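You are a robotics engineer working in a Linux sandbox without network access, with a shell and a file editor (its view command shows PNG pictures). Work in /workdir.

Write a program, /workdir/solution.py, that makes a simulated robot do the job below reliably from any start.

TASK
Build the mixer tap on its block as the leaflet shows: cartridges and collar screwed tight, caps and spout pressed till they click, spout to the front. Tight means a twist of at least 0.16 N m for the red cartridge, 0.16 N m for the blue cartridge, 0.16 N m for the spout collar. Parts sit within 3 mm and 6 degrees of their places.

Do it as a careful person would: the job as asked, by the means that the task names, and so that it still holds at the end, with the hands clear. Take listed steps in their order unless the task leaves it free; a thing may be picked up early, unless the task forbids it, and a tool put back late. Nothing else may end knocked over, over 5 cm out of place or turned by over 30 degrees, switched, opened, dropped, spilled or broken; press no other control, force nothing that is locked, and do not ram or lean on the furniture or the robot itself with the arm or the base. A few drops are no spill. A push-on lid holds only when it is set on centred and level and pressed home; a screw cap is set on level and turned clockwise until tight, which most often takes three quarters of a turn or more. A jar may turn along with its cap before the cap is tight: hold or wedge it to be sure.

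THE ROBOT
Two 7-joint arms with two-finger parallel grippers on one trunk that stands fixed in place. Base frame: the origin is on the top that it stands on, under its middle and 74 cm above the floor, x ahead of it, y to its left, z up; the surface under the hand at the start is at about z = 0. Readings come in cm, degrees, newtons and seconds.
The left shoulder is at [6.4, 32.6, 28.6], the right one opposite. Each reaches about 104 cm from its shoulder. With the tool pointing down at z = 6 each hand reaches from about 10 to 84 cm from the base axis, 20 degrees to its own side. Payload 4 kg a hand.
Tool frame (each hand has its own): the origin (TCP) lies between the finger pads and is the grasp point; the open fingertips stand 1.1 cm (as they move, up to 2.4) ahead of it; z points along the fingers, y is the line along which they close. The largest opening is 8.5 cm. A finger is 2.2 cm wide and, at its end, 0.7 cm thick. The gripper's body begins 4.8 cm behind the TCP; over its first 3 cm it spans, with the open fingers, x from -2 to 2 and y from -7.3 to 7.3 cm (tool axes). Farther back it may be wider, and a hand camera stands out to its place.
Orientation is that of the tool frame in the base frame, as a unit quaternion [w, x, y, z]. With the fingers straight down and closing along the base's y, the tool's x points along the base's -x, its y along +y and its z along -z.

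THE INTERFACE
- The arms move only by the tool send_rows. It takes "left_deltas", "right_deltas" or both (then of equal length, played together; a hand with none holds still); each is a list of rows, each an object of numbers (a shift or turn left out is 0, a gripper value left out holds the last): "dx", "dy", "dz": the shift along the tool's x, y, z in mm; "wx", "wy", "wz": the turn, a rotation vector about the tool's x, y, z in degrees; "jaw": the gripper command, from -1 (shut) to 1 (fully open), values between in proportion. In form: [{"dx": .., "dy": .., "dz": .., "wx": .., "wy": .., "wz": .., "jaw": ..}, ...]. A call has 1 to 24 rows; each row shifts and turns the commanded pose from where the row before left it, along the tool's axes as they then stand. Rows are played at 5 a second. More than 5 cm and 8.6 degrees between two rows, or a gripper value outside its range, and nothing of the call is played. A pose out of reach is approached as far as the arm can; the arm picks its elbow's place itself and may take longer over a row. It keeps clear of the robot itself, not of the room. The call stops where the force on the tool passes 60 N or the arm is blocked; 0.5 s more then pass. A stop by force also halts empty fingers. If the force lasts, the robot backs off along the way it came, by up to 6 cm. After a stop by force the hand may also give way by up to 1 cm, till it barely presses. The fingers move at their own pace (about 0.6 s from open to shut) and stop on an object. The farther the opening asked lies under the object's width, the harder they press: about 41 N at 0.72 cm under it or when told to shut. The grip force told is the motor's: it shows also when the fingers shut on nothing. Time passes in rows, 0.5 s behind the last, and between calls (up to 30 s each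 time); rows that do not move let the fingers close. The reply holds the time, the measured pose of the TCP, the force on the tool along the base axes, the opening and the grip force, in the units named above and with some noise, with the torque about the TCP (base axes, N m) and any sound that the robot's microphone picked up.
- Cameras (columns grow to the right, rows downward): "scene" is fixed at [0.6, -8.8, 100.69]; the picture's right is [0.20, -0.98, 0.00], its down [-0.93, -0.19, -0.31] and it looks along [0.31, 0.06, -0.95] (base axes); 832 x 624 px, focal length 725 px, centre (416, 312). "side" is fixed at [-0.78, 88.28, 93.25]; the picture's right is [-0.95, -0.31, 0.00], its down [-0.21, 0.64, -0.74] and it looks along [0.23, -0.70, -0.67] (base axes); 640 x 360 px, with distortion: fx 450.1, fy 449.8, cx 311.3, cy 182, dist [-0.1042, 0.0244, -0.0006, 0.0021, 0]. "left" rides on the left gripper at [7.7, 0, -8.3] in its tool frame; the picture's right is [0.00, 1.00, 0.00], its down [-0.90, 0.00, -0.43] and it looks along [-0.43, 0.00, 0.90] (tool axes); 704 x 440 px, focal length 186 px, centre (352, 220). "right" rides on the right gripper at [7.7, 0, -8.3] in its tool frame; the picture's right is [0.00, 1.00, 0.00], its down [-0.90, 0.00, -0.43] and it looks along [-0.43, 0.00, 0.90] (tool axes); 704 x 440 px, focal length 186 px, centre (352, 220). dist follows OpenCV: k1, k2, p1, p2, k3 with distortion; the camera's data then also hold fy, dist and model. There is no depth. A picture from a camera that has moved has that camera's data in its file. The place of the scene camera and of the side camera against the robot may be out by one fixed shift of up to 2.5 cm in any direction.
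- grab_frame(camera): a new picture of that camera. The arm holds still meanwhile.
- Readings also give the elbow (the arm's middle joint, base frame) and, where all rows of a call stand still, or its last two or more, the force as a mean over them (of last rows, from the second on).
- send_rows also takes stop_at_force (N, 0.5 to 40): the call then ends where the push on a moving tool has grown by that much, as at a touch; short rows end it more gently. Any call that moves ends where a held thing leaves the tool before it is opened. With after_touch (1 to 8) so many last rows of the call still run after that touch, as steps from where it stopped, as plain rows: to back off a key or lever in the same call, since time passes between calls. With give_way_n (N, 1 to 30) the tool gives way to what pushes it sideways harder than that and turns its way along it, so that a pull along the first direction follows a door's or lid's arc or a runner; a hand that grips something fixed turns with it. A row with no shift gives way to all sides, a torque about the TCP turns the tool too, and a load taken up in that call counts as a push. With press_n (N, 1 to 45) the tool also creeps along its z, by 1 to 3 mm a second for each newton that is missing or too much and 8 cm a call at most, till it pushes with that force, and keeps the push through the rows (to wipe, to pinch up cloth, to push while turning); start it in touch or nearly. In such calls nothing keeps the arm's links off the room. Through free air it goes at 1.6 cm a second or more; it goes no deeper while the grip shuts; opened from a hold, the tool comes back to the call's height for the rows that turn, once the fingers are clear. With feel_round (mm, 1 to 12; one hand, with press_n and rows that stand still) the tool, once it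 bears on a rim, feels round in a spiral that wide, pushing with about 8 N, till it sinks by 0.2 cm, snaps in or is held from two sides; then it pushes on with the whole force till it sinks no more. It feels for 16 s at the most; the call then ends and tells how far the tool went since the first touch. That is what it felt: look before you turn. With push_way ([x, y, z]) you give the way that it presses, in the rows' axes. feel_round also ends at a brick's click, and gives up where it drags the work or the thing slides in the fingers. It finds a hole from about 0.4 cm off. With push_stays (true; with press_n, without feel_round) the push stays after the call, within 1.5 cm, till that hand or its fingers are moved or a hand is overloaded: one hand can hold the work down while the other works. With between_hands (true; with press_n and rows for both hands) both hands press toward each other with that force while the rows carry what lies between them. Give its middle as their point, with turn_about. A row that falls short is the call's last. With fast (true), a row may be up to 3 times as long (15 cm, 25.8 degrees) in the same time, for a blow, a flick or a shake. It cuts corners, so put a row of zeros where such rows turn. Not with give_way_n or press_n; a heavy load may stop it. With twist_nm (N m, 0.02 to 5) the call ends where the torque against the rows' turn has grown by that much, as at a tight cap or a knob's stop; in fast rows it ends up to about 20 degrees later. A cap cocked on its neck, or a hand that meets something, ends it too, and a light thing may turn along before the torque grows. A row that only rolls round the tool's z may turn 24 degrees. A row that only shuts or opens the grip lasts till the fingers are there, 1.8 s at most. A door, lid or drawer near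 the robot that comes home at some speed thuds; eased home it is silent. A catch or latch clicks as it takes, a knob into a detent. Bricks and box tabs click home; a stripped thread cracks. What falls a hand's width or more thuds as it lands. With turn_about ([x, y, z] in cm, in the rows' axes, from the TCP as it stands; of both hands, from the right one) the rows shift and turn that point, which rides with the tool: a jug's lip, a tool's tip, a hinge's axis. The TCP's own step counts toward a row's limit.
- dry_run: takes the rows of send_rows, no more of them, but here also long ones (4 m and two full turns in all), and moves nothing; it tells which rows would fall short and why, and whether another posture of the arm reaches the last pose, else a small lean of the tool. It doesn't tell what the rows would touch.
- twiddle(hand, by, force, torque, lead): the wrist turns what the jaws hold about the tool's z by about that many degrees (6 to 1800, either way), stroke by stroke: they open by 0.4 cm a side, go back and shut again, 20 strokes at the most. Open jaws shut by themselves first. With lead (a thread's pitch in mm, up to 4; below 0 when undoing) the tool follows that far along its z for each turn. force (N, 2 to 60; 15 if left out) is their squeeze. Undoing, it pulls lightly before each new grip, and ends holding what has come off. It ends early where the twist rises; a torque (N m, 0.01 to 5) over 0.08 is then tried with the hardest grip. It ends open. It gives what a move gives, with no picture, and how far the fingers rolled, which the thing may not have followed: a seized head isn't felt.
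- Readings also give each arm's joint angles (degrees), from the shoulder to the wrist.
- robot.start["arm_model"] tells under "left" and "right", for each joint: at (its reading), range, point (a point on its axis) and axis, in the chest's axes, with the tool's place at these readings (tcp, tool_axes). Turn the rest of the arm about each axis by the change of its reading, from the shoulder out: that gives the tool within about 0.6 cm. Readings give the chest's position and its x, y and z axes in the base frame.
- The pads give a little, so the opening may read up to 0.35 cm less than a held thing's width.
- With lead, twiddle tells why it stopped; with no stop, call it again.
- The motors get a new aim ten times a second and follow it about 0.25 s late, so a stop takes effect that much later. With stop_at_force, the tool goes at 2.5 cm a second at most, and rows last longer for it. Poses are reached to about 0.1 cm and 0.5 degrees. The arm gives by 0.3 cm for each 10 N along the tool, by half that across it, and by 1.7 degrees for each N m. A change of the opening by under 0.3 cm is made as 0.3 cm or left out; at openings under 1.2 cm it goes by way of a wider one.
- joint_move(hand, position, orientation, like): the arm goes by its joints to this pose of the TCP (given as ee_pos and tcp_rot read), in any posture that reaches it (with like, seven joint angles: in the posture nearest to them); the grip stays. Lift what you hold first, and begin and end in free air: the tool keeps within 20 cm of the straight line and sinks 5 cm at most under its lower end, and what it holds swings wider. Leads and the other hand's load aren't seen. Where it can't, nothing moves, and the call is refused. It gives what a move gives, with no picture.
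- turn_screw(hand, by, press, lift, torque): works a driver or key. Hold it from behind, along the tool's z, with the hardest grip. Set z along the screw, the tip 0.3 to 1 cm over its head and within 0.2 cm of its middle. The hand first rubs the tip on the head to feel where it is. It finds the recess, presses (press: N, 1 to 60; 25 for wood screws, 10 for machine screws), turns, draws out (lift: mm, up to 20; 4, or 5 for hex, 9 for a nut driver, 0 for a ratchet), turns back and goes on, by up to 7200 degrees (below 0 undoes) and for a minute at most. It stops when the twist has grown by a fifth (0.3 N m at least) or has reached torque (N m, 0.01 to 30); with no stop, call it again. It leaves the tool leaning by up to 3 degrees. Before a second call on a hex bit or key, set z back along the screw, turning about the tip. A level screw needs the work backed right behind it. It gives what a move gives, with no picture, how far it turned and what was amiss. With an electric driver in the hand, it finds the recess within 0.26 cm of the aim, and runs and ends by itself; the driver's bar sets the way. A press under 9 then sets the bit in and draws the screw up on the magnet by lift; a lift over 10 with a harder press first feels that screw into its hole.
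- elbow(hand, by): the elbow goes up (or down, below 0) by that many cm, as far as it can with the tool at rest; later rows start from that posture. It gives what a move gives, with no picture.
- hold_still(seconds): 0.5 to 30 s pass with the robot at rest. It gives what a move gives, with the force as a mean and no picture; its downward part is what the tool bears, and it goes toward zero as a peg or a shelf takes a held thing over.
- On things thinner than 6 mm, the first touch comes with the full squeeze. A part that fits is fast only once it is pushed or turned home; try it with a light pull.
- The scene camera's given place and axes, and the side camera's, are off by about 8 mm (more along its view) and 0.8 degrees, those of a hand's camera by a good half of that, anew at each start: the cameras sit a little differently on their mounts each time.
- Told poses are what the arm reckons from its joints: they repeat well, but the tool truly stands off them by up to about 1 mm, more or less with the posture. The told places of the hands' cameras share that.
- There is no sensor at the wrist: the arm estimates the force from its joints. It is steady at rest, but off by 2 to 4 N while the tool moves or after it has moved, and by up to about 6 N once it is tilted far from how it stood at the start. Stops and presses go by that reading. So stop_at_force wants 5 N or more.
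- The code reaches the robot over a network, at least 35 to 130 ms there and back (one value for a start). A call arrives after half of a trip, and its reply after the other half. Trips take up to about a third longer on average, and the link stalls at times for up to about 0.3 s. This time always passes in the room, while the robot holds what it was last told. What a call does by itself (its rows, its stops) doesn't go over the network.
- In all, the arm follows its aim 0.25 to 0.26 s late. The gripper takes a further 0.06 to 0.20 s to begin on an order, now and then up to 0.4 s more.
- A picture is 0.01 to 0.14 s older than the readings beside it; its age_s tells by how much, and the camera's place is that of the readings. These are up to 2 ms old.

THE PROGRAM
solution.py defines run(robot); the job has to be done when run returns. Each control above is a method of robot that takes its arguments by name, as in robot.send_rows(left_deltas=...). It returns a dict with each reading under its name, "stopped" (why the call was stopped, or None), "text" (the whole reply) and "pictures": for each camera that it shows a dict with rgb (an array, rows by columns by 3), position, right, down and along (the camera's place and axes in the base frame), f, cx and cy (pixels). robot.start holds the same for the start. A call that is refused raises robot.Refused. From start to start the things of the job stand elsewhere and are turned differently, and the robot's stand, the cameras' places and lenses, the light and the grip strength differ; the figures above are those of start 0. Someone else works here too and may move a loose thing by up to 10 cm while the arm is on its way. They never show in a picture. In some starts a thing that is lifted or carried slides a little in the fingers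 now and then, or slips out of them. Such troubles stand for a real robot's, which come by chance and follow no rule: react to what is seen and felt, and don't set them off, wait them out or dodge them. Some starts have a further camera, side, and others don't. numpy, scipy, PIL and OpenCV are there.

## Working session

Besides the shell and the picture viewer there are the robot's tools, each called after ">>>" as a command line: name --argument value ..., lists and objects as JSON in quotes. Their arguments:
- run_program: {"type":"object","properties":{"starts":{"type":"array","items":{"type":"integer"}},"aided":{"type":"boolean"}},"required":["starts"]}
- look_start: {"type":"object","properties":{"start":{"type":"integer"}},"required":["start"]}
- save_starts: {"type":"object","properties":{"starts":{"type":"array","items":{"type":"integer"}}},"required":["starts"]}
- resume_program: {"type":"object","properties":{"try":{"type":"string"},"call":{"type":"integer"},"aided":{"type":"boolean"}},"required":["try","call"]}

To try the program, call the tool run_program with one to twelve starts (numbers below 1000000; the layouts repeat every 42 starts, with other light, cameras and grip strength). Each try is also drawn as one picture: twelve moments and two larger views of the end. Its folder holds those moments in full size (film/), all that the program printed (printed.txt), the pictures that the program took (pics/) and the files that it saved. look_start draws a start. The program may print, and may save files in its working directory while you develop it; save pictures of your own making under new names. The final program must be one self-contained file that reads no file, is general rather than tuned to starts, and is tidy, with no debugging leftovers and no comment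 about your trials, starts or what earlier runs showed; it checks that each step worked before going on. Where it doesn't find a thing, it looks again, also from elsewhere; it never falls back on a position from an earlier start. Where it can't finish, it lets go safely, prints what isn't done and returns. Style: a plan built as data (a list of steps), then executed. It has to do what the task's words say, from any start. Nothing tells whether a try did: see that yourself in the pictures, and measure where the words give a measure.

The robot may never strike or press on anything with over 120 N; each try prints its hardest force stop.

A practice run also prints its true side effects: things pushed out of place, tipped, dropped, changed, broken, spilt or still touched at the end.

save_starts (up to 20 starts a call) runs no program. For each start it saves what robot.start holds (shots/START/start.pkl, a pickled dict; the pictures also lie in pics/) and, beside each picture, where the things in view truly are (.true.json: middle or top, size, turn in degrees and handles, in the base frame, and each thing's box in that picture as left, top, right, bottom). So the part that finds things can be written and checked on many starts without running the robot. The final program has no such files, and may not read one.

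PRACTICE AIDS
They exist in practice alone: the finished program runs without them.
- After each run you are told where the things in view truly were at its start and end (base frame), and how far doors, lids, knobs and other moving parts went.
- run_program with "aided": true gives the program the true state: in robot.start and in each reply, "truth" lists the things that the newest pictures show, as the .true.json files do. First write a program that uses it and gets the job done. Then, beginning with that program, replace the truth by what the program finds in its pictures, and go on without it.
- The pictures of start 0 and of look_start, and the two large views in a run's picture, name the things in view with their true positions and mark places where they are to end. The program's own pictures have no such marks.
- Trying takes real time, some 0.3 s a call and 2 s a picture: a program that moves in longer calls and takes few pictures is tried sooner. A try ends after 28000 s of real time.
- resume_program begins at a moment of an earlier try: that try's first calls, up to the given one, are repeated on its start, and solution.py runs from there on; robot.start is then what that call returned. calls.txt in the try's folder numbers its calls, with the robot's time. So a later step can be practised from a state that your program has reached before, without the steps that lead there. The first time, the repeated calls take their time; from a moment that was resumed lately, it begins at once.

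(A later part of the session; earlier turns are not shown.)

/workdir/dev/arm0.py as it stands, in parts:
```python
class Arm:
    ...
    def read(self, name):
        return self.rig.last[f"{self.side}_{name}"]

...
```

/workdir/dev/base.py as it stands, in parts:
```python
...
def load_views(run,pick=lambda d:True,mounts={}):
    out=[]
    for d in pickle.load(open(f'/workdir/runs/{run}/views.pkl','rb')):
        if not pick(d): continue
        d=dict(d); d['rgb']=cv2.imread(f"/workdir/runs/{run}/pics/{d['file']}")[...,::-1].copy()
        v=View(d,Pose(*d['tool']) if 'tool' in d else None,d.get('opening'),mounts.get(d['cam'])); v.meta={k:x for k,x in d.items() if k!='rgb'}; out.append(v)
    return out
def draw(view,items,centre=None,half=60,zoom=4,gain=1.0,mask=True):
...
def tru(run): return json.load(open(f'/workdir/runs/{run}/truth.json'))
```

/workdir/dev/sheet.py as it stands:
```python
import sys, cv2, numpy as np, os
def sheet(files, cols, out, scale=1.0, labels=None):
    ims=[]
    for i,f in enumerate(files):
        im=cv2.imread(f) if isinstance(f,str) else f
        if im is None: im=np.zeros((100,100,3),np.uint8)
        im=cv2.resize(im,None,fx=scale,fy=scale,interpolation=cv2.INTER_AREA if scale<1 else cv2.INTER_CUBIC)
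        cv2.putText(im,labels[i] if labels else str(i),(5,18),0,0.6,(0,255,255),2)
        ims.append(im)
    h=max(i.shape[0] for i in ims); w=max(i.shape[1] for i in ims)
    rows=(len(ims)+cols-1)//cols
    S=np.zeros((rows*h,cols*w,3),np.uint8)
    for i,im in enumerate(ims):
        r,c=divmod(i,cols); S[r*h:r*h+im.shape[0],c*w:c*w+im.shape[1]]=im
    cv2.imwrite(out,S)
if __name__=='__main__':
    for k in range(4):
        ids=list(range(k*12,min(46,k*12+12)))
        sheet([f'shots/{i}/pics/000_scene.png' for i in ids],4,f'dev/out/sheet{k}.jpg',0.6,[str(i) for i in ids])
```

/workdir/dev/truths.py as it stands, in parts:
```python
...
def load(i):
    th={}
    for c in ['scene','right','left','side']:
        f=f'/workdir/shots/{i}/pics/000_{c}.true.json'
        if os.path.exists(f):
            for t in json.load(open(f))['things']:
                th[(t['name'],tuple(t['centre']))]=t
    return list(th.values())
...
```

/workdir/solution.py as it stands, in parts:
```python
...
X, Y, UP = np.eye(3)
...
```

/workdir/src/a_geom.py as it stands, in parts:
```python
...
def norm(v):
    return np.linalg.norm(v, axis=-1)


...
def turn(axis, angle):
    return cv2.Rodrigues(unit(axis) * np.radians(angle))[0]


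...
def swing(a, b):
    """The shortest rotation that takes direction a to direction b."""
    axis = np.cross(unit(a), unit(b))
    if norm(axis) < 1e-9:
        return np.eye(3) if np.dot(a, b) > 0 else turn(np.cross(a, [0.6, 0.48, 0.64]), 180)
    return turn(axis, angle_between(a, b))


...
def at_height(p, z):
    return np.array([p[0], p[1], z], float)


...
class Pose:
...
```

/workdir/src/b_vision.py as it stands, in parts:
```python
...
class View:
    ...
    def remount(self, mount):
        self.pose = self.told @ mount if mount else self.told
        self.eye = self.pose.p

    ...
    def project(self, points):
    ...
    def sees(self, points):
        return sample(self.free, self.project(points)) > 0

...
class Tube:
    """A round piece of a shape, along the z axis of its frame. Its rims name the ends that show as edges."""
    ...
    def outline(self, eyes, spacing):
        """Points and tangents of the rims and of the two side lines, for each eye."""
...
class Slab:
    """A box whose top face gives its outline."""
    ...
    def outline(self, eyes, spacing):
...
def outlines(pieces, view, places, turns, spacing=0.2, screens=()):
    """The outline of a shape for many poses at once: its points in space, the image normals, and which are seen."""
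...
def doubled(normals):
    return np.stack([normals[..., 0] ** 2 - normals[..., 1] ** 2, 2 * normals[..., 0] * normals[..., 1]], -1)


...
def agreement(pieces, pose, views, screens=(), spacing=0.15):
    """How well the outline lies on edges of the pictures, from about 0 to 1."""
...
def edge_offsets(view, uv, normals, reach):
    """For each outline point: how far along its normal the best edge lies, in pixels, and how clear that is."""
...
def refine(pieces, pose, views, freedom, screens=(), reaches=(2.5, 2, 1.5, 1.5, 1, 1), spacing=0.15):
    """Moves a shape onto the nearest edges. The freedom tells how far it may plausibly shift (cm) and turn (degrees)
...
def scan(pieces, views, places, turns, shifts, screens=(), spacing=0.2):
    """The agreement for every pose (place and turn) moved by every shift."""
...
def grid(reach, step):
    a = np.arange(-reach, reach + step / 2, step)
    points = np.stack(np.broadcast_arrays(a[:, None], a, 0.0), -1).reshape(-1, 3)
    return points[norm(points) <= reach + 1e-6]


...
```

View /workdir/dev/out/a.jpg

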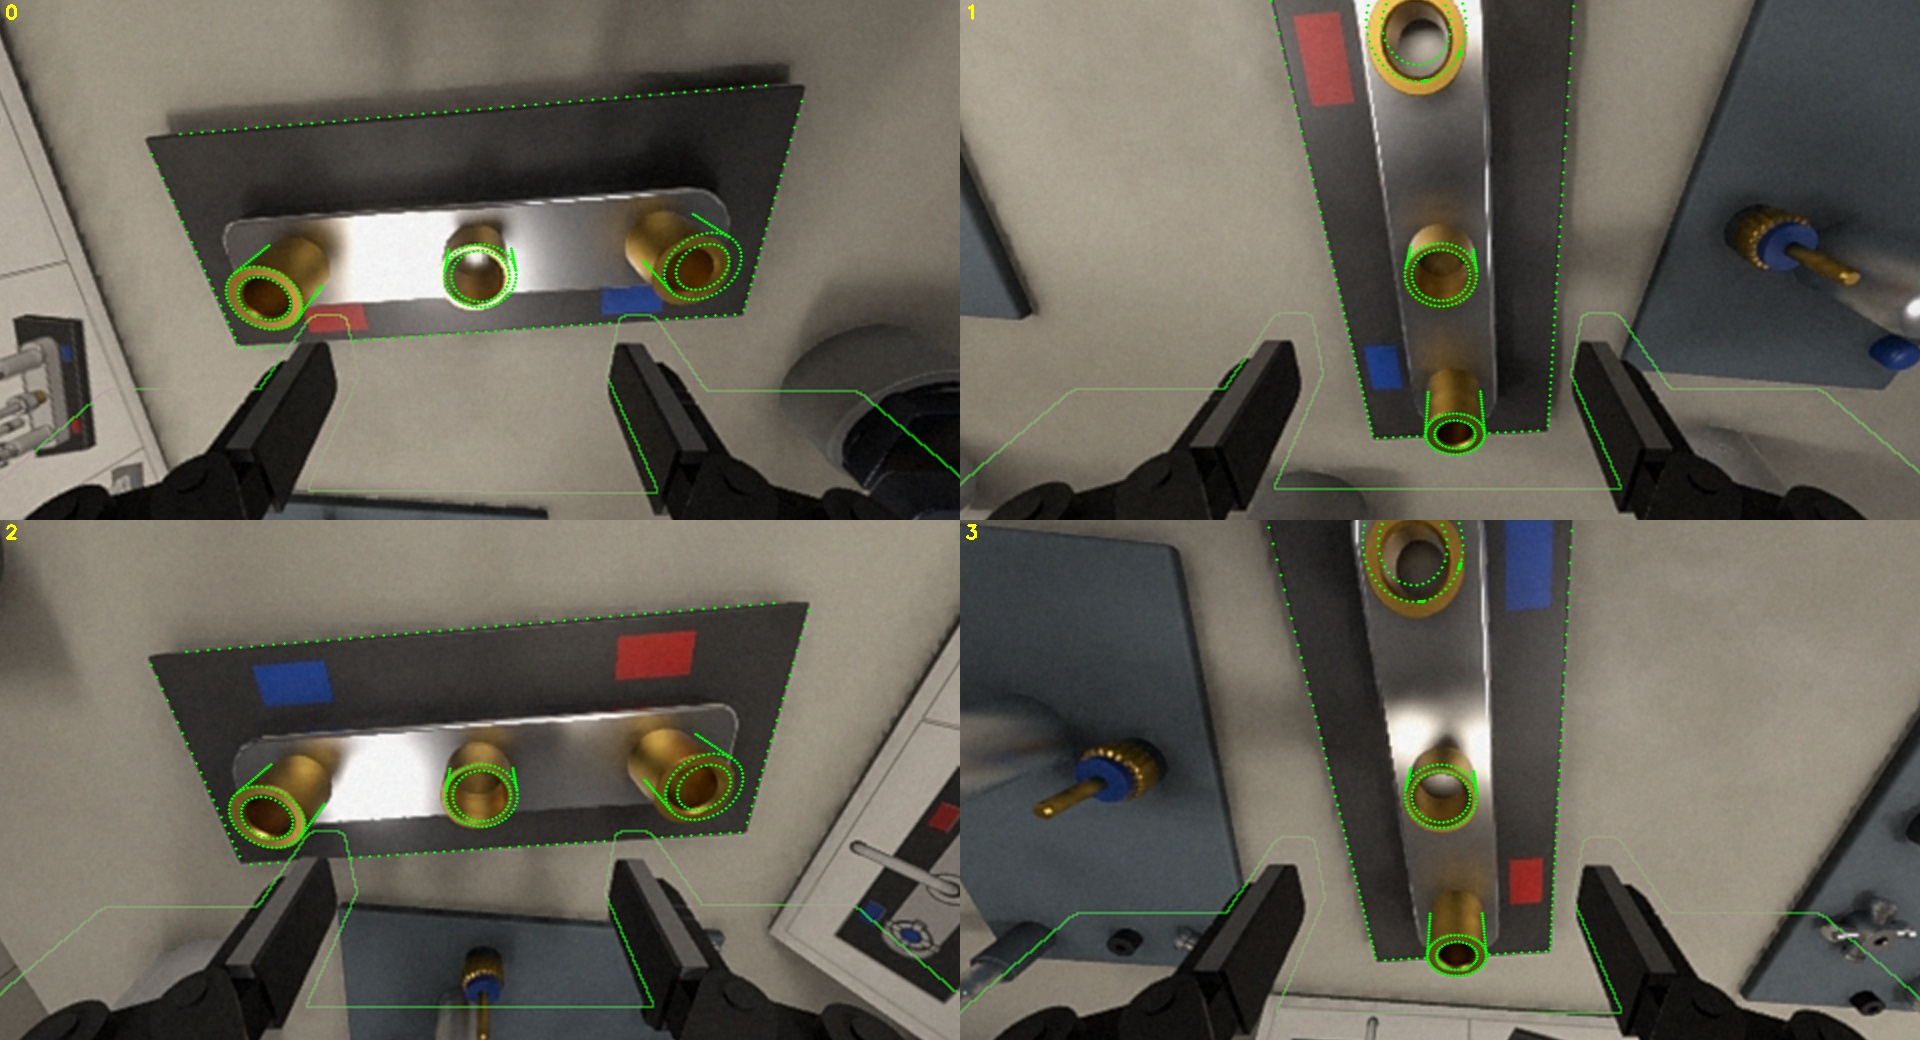

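```bash
cd /workdir && cat >> dev/base.py <<'EOF'
from scipy.spatial import cKDTree
def at(x,y=0,z=0): return Pose(np.array([x,y,z],float),np.eye(3))
def vec_pose(v): return Pose(np.array(v[:3],float),cv2.Rodrigues(np.radians(np.array(v[3:6],float)))[0])
def icp(build,x0,reaches=(5,3,2,1.5,1.2),prior=None,quiet=False):
    """build(x) -> list of (pieces, pose, view); fits x to the edges"""
    x=np.array(x0,float)
    for reach in reaches:
        obs=[]
        for pieces,pose,v in build(x):
            _,uv,n,w=outline(pieces,pose,v,0.15); o,c=edge_offsets(v,uv,n,reach); k=c>0.3
            obs.append((uv[k]+o[k,None]*n[k],n[k],np.sqrt(c*w)[k]))
        def res(x):
            r=[]
            for (pieces,pose,v),(p,pn,w) in zip(build(x),obs):
                _,uv,n,ww=(a[0] for a in outlines(pieces,v,pose.p[None],pose.R[None],0.1))
                uv,n=uv[ww>0],n[ww>0]
                if not len(p): continue
                i=cKDTree(np.c_[uv,3*doubled(n)]).query(np.c_[p,3*doubled(pn)])[1]
                d=((p-uv[i])*n[i]).sum(1)*np.sign((n[i]*pn).sum(1)); r.append(d*w)
            if prior is not None: r.append((x-x0)/prior)
            return np.concatenate(r)
        for it in range(2):
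            r=res(x); J=np.stack([np.clip((res(x+e*0.02)-r)/0.02,-60,60) for e in np.eye(len(x))],1)
            w=1/(1+(r/(0.35*reach))**2)
            if prior is not None: w[-len(x):]=1
            x=x-np.linalg.solve((J.T*w)@J+1e-3*np.eye(len(x)),(J.T*w)@r)
        if not quiet: print(reach,'rms',np.sqrt(np.mean(np.minimum(r,2)**2)).round(3),'med',np.median(abs(r)).round(3),len(r))
    return x
EOF
cat > dev/t1.py <<'EOF'
exec(open('/workdir/dev/base.py').read())
def body(L,ro,ri,rm,rmi,zm,plate,hx,hy,lx,ly,lw,lh,zs=7.2,deck=4.0):
    return [Tube(ro,deck,zs,ri,'high',at(-L)),Tube(ro,deck,zs,ri,'high',at(L)),Tube(rm,deck,zm,rmi,'high'),Slab((hx,hy),plate,plate),Slab((lw,lh),plate,plate,at(lx,ly)),Slab((lw,lh),plate,plate,at(-lx,ly))]
M={}
for run,cam in (('006_start0','right'),('006_start0','left'),('006_start9','left')):
    V=load_views(run,lambda d:d['tag']=='calib' and d['cam']==cam)
    b=[t for t in tru(run) if t['name']=='mixer body'][0]
    def build(x):
        out=[]
        for v in V:
            v.remount(vec_pose(x[3:9])); out.append((body(*x[9:]),Pose(np.array([x[0],x[1],0]),turn(UP,x[2])),v))
        return out
    x0=np.array([*b['centre'][:2],b['yaw'],0,0,0,0,0,0,9.0,1.6,1.1,1.6,1.3,6.7,2,16,6.5,9,-4.3,1.8,1.0])
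    x=icp(build,x0,(8,6,4,2.5,1.5,1.2),np.array([3]*9+[.3]*13),quiet=True)
    print(run,cam,x[:3],x0[:3],x[3:9],x[9:]); M[run,cam]=x[3:9]
    if cam=='right': sheet([draw(v,[(p,P)],P([0,0,5]),(240,130),2) for p,P,v in build(x)[:4:2]],2,'dev/out/a.jpg')
pickle.dump(M,open('dev/mounts.pkl','wb'))
EOF
time python3 dev/t1.py
```

```text
006_start0 right [  27.36  -12.03 -175.62] [  27.3  -12.  -176. ] [ 0.26 -0.   -0.17  0.25 -0.09 -0.26] [ 9.11  1.51  1.2   1.58  1.41  6.83  2.29 15.98  6.49  9.07 -4.6   1.87  1.09]
006_start0 left [  27.34  -12.   -174.79] [  27.3  -12.  -176. ] [ 0.03  0.09 -0.45  0.4  -0.11 -1.18] [ 9.15  1.59  1.3   1.62  1.32  6.74  2.2  15.18  6.24  8.66 -4.47  1.77  1.13]
006_start9 left [ 27.28   4.27 155.8 ] [ 27.3   4.3 154. ] [-0.03 -0.04 -0.1   0.42 -0.24 -1.76] [ 9.14  1.58  1.23  1.56  1.4   6.86  1.95 16.34  6.58  9.19 -4.63  1.88  1.07]
real	0m18.455s
user	0m17.982s
sys	0m0.341s
```

View /workdir/dev/out/a.jpg

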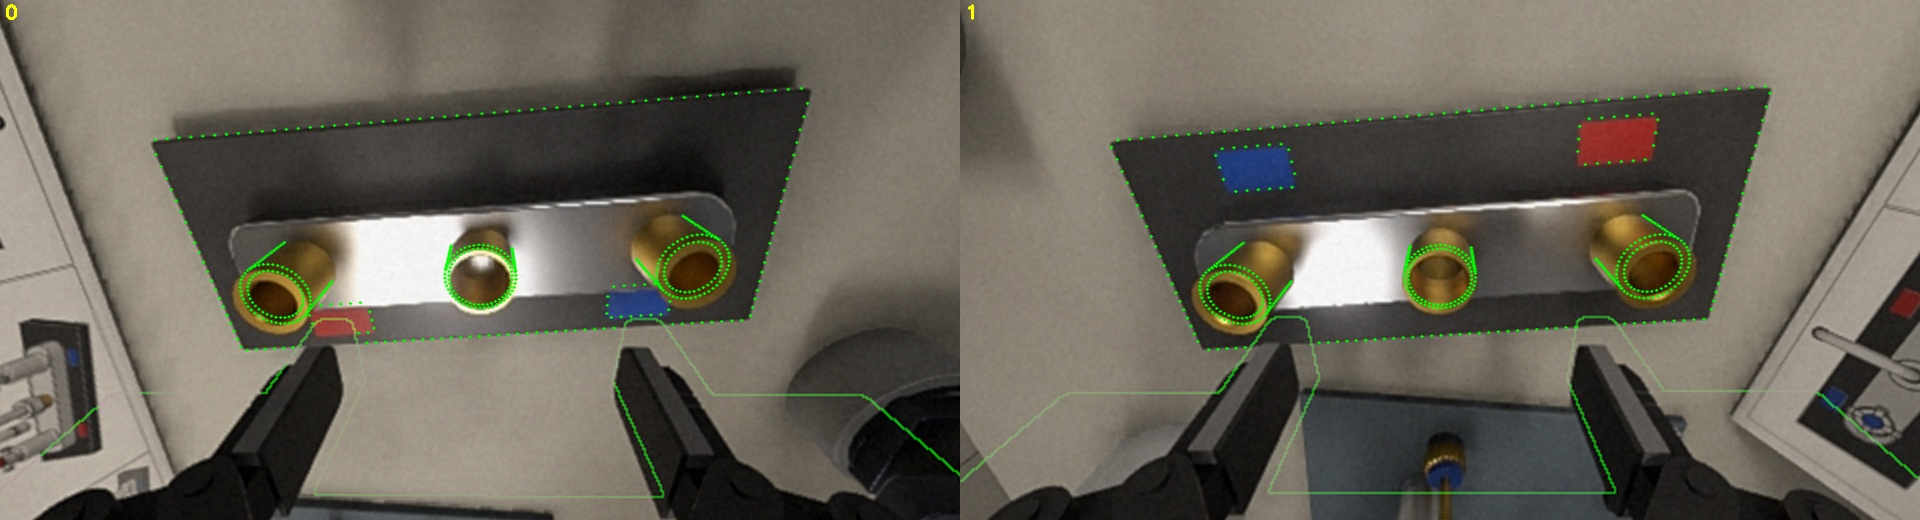

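```bash
cd /workdir && cat > dev/t1.py <<'EOF'
exec(open('/workdir/dev/base.py').read())
M={}
for run,cam in (('006_start0','right'),('006_start0','left'),('006_start9','left'),('006_start9','right')):
    V=load_views(run,lambda d:d['tag']=='calib' and d['cam']==cam)
    b=[t for t in tru(run) if t['name']=='mixer body'][0]
    P=Pose(at_height(b['centre'],0),turn(UP,b['yaw']))
    obs=[];ims=[]
    for v in V:
        it=[]
        for k in (-1,0,1):
            ring=[Tube(1.6,-2.5,0,1.1 if k else 1.3,'high')]
            c=P([9*k,0,7.2 if k else 6.8]); G=grid(1.2,0.05)
            s=scan(ring,[v],c[None],np.eye(3)[None],G)[0]
            Q=refine(ring,Pose(c+G[s.argmax()],np.eye(3)),[v],[1,1,.3,0,0,0])
            a=agreement(ring,Q,[v]); it.append((ring,Q))
            if v.sees(Q.p+[[1.5,0,0],[-1.5,0,0],[0,1.5,0],[0,-1.5,0]]).all(): obs.append((v,k,v.project(Q.p),a))
            if cam=='right' and run[-1]=='0': ims.append(draw(v,[(ring,Q)],Q.p,34,3))
    if ims: sheet(ims,8,'dev/out/a.jpg')
    def res(x):
        B=Pose(np.array([x[0],x[1],0]),turn(UP,x[2])); r=[]
        for v,k,uv,a in obs:
            v.remount(vec_pose(x[3:9])); r+=list(v.project(B([x[9]*k,0,7.2 if k else x[10]]))-uv)
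        return np.r_[r,x[3:9]/.5*.3]
    x=least_squares(res,[*P.p[:2],b['yaw'],0,0,0,0,0,0,9,6.8],loss='soft_l1').x
    print(run,cam,x,np.round(np.std(res(x)[:-6]),2),np.array([o[3] for o in obs])); M[run,cam]=x[:9]
pickle.dump(M,open('dev/mounts.pkl','wb'))
EOF
time python3 dev/t1.py
```

```text
006_start0 right [  27.34  -12.02 -175.72    0.35   -0.42    0.01   -0.06   -0.3    -0.2     9.19    6.59] 0.45 [0.66 0.55 0.6  0.65 0.47 0.52 0.51 0.51 0.65 0.52 0.56 0.63 0.59 0.38 0.54]
006_start0 left [  27.4   -12.05 -176.14   -0.15   -0.15   -1.17    0.45   -0.11   -0.02    8.9     6.63] 0.94 [0.44 0.45 0.32 0.52 0.64 0.56 0.41 0.48 0.3  0.32 0.65 0.54 0.53]
006_start9 left [ 27.27   4.26 154.35  -0.22  -0.54   0.16  -0.55   0.19   0.05   9.12   6.65] 0.56 [0.57 0.48 0.53 0.56 0.45 0.53 0.51 0.52 0.43 0.49 0.6  0.4  0.52]
006_start9 right [ 27.28   4.25 155.09  -0.07   0.51  -0.12   0.13  -0.51  -0.2    8.98   6.52] 0.23 [0.7  0.59 0.61 0.5  0.53 0.52 0.53 0.7  0.57 0.49 0.5 ]
real	0m2.863s
user	0m2.566s
sys	0m0.260s
```

View /workdir/dev/out/a.jpg

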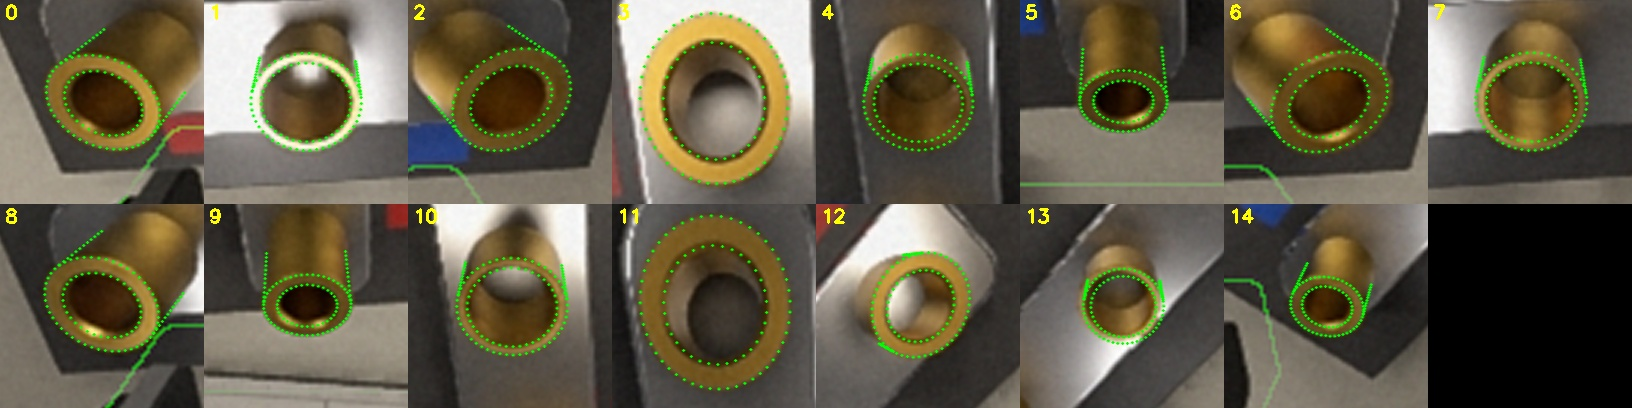

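```bash
cd /workdir && cat > dev/t2.py <<'EOF'
exec(open('/workdir/dev/base.py').read())
def body(ro,ri,rm,rmi,zm,plate,hx,hy,lx,ly,lw,lh,zs=7.2,deck=4.0,L=9.0):
    return [Tube(ro,deck,zs,ri,'high',at(-L)),Tube(ro,deck,zs,ri,'high',at(L)),Tube(rm,deck,zm,rmi,'high'),Slab((hx,hy),plate,plate),Slab((lw,lh),plate,plate,at(lx,ly)),Slab((lw,lh),plate,plate,at(-lx,ly))]
M=pickle.load(open('dev/mounts.pkl','rb')); M2={}
for run,cam in M:
    V=load_views(run,lambda d:d['tag']=='calib' and d['cam']==cam)
    def build(x,n=9):
        out=[]
        for v in V:
            v.remount(vec_pose(x[3:9])); out.append((body(*x[9:])[:n],Pose(np.array([x[0],x[1],0]),turn(UP,x[2])),v))
        return out
    x0=np.array([*M[run,cam],1.6,1.15,1.55,1.3,6.55,2,16,6.5,9,-4.6,1.8,1.1])
    x=icp(lambda x:build(x,3),x0,(4,3,2,1.5),np.array([3]*9+[.3]*12),quiet=True)
    print(x[:9],x[9:14])
    x=icp(build,x,(6,4,2.5,1.5,1.2),np.array([.01]*14+[.5]*7),quiet=True)
    x=icp(build,x,(1.5,1.2),np.array([1]*21),quiet=True)
    print(run,cam,x[:9],x[9:]); M2[run,cam]=x[:9]
    if cam=='right' and run[-1]=='0': sheet([draw(v,[(p,P)],P([0,0,5]),(240,130),2) for p,P,v in build(x)[1:3]],2,'dev/out/a.jpg')
pickle.dump(M2,open('dev/mounts2.pkl','wb'))
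EOF
time python3 dev/t2.py
```

```text
[  27.34  -12.02 -176.1     0.37   -0.39    0.31   -0.08   -0.36    0.16] [1.58 1.04 1.6  1.35 6.63]
006_start0 right [  27.34  -12.03 -176.12    0.39   -0.39    0.32   -0.09   -0.43    0.14] [ 1.58  1.02  1.6   1.35  6.66  1.71 15.99  6.5   9.07 -4.61  1.86  1.09]
[  27.36  -12.04 -176.09   -0.11   -0.12   -1.24    0.48   -0.13   -0.19] [1.58 1.12 1.58 1.35 6.62]
006_start0 left [  27.36  -12.05 -176.02   -0.11   -0.13   -1.23    0.45   -0.15   -0.24] [ 1.58  1.13  1.59  1.35  6.65  1.6  16.05  6.53  9.09 -4.63  1.86  1.08]
[ 27.29   4.27 154.81  -0.18  -0.51   0.3   -0.53   0.14  -0.5 ] [1.58 1.09 1.53 1.36 6.57]
006_start9 left [ 27.29   4.26 155.65  -0.2   -0.52   0.37  -0.5    0.07  -1.46] [ 1.58  1.1   1.58  1.39  6.64  1.78 16.    6.49  9.06 -4.62  1.84  1.04]
[ 27.28   4.25 155.    -0.04   0.52  -0.16   0.12  -0.59  -0.17] [1.58 1.12 1.6  1.35 6.56]
006_start9 right [ 27.28   4.24 154.82  -0.09   0.47  -0.16  -0.05  -0.41   0.01] [ 1.58  1.12  1.61  1.35  6.57  1.55 16.05  6.53  9.1  -4.61  1.88  1.08]
real	0m35.508s
user	0m35.277s
sys	0m0.220s
```

View /workdir/dev/out/a.jpg

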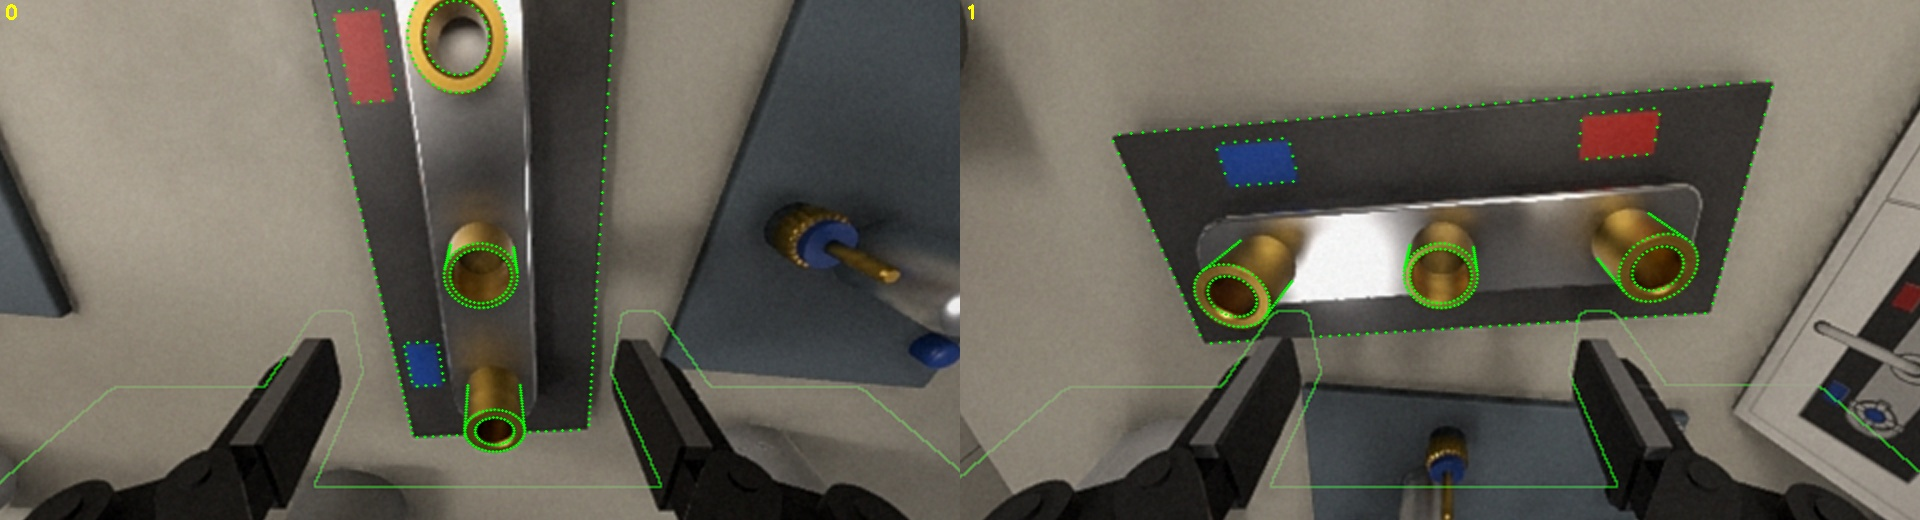

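```bash
cd /workdir && cat > dev/t3.py <<'EOF'
exec(open('/workdir/dev/base.py').read())
M=pickle.load(open('dev/mounts2.pkl','rb'))
run='006_start0'
V=load_views(run,lambda d:d['tag']=='survey',{c:vec_pose(M[run,c][3:9]) for c in ('left','right')})
sheet([v.rgb[...,::-1].copy() for v in V],3,'dev/out/a.jpg',0.95)
for c0,vs in (([36,24.5,-6],V[:3]),([31.5,-35,-6],V[3:])):
    def build(x): return [([Slab((x[3],x[4]),0,1.0)],Pose(np.array([x[0],x[1],0]),turn(UP,x[2])),v) for v in vs]
    print(icp(build,[*c0,14.5,10],(10,8,5,3,2,1.5),quiet=True))
EOF
time python3 dev/t3.py
```

```text
[36.49 23.45 -5.9  14.44  9.46]
[ 30.48 -35.13  -6.08  14.4    9.39]
real	0m1.621s
user	0m1.405s
sys	0m0.173s
```

View /workdir/dev/out/a.jpg

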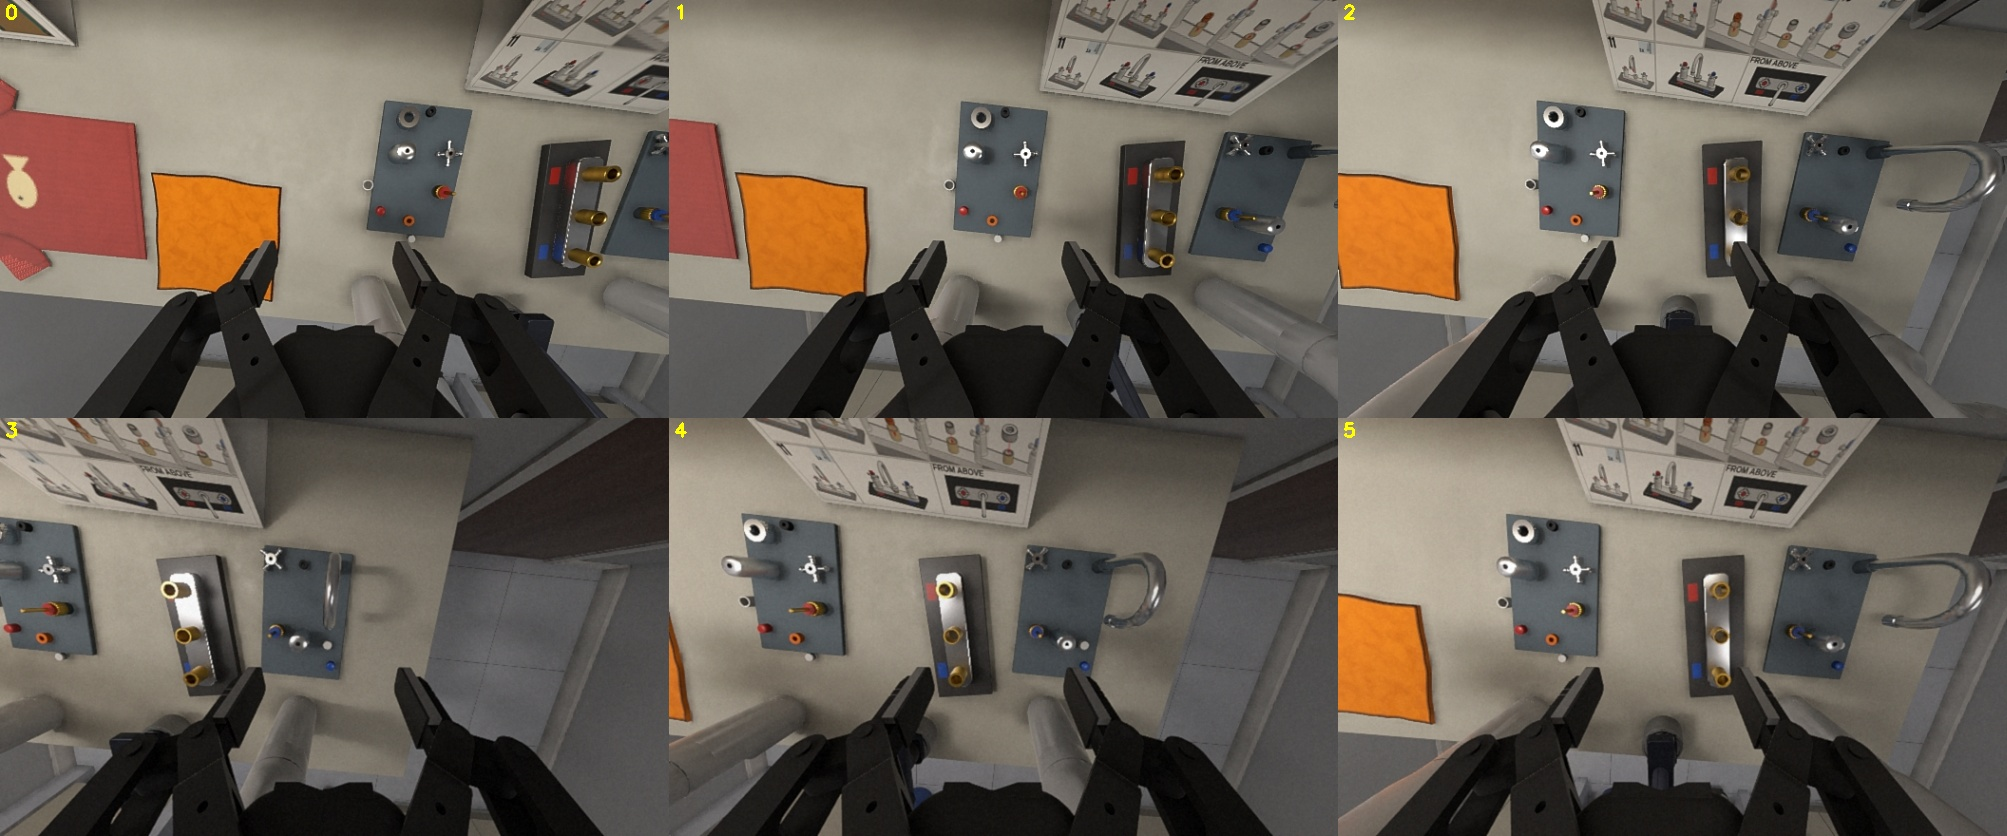

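```bash
cd /workdir && cat > dev/t4.py <<'EOF'
exec(open('/workdir/dev/base.py').read())
M=pickle.load(open('dev/mounts2.pkl','rb'))
def rod(a,b,r,rims=''):
    a,b=np.array(a,float),np.array(b,float); return Tube(r,0,norm(b-a),0,rims,Pose(a,swing(UP,b-a)))
def spout(H,R,r,zo,ro,lo,hr,hz):
    a=np.radians(np.linspace(0,180,13)); pts=[[R-R*np.cos(t),0,H+R*np.sin(t)] for t in a]
    return [Tube(hr,1,hz,0,'low high'),Tube(r,hz,H,0,'')]+[rod(p,q,r) for p,q in zip(pts,pts[1:])]+[Tube(r,zo+lo,H,0,'',at(2*R)),Tube(ro,zo,zo+lo,0,'low high',at(2*R))]
for run in ('006_start0',):
    V=load_views(run,lambda d:d['tag']=='survey',{c:vec_pose(M[run,c][3:9]) for c in ('left','right')})
    V=[V[2],V[3],V[4],V[5]]
    def tri(uvs):
        return least_squares(lambda p:np.concatenate([V[i].project(p)-np.array(uv) for i,uv in uvs.items()]),[40,-40,10]).x
    s=lambda x,y,k:((x-669*k)/.95,(y-418)/.95)
    print('holder top',tri({2:s(1112,565,1),3:s(1858,566,2)}),'outlet',tri({2:s(1108,622,1),3:s(1886,623,2)}),'apex',tri({2:s(1157,588,1),3:s(1975,590,2)}))
    def build(x): return [(spout(*x[3:]),Pose(np.array([x[0],x[1],0]),turn(UP,x[2])),v) for v in V]
    x=icp(build,[42.3,-43.3,174,15.5,5.5,.9,12,1.1,1.5,1.5,4.5],(8,6,4,3,2,1.5),np.array([3,3,5,2,2,.2,2,.1,.3,.3,1]),quiet=True); print(x)
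    sheet([draw(v,[(p,P)],P([4,0,11]),(90,60),3.5,1.4) for p,P,v in build(x)[1:]],3,'dev/out/a.jpg')
EOF
time python3 dev/t4.py
```

```text
holder top [ 42.54 -49.76  -6.38] outlet [ 30.41 -41.12   9.03] apex [ 36.13 -42.46  16.73]
[ 42.25 -43.18 176.96  14.72   5.48   1.13  11.43   1.28   2.06   1.99   5.11]
real	0m5.150s
user	0m4.979s
sys	0m0.152s
```

View /workdir/dev/out/a.jpg

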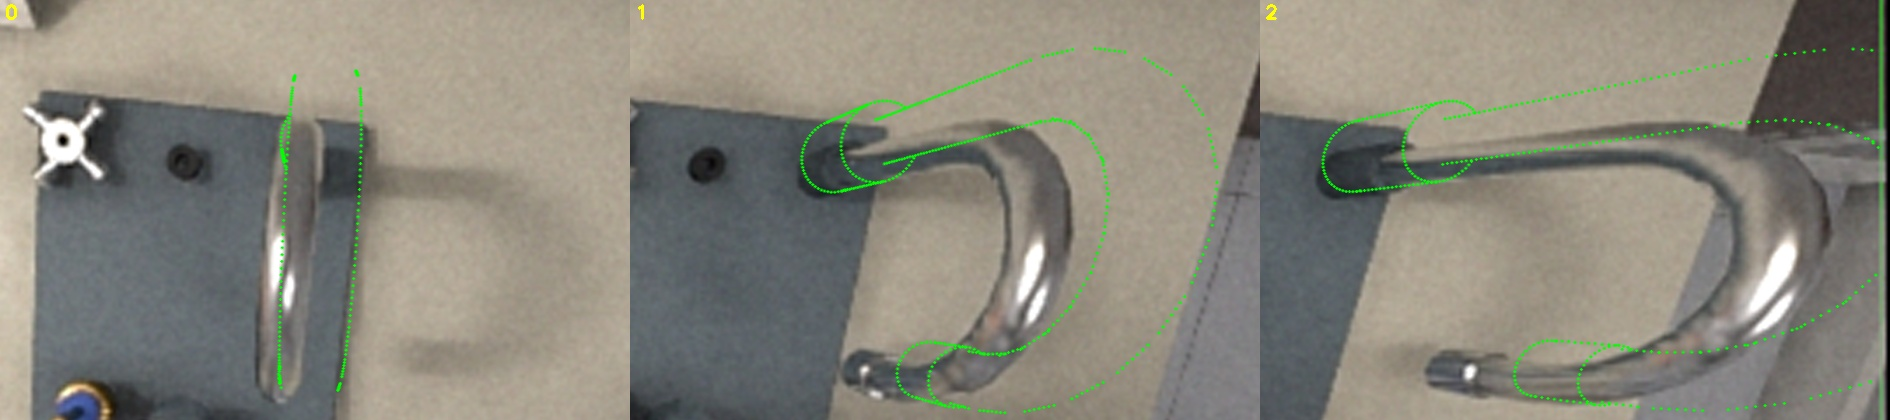

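```bash
cd /workdir && sed -i 's/\[42.3,-43.3,174,15.5,5.5,.9,12,1.1,1.5,1.5,4.5\],(8,6,4,3,2,1.5)/[41.3,-42.6,173,11.8,5.4,.9,8.5,1.05,1.5,1.4,4.2],(5,4,3,2,1.5)/' dev/t4.py && python3 dev/t4.py
```

```text
holder top [ 42.54 -49.76  -6.38] outlet [ 30.41 -41.12   9.03] apex [ 36.13 -42.46  16.73]
[ 41.11 -42.42 174.45  12.05   5.16   0.81   8.89   1.04   1.52   1.4    3.98]
```

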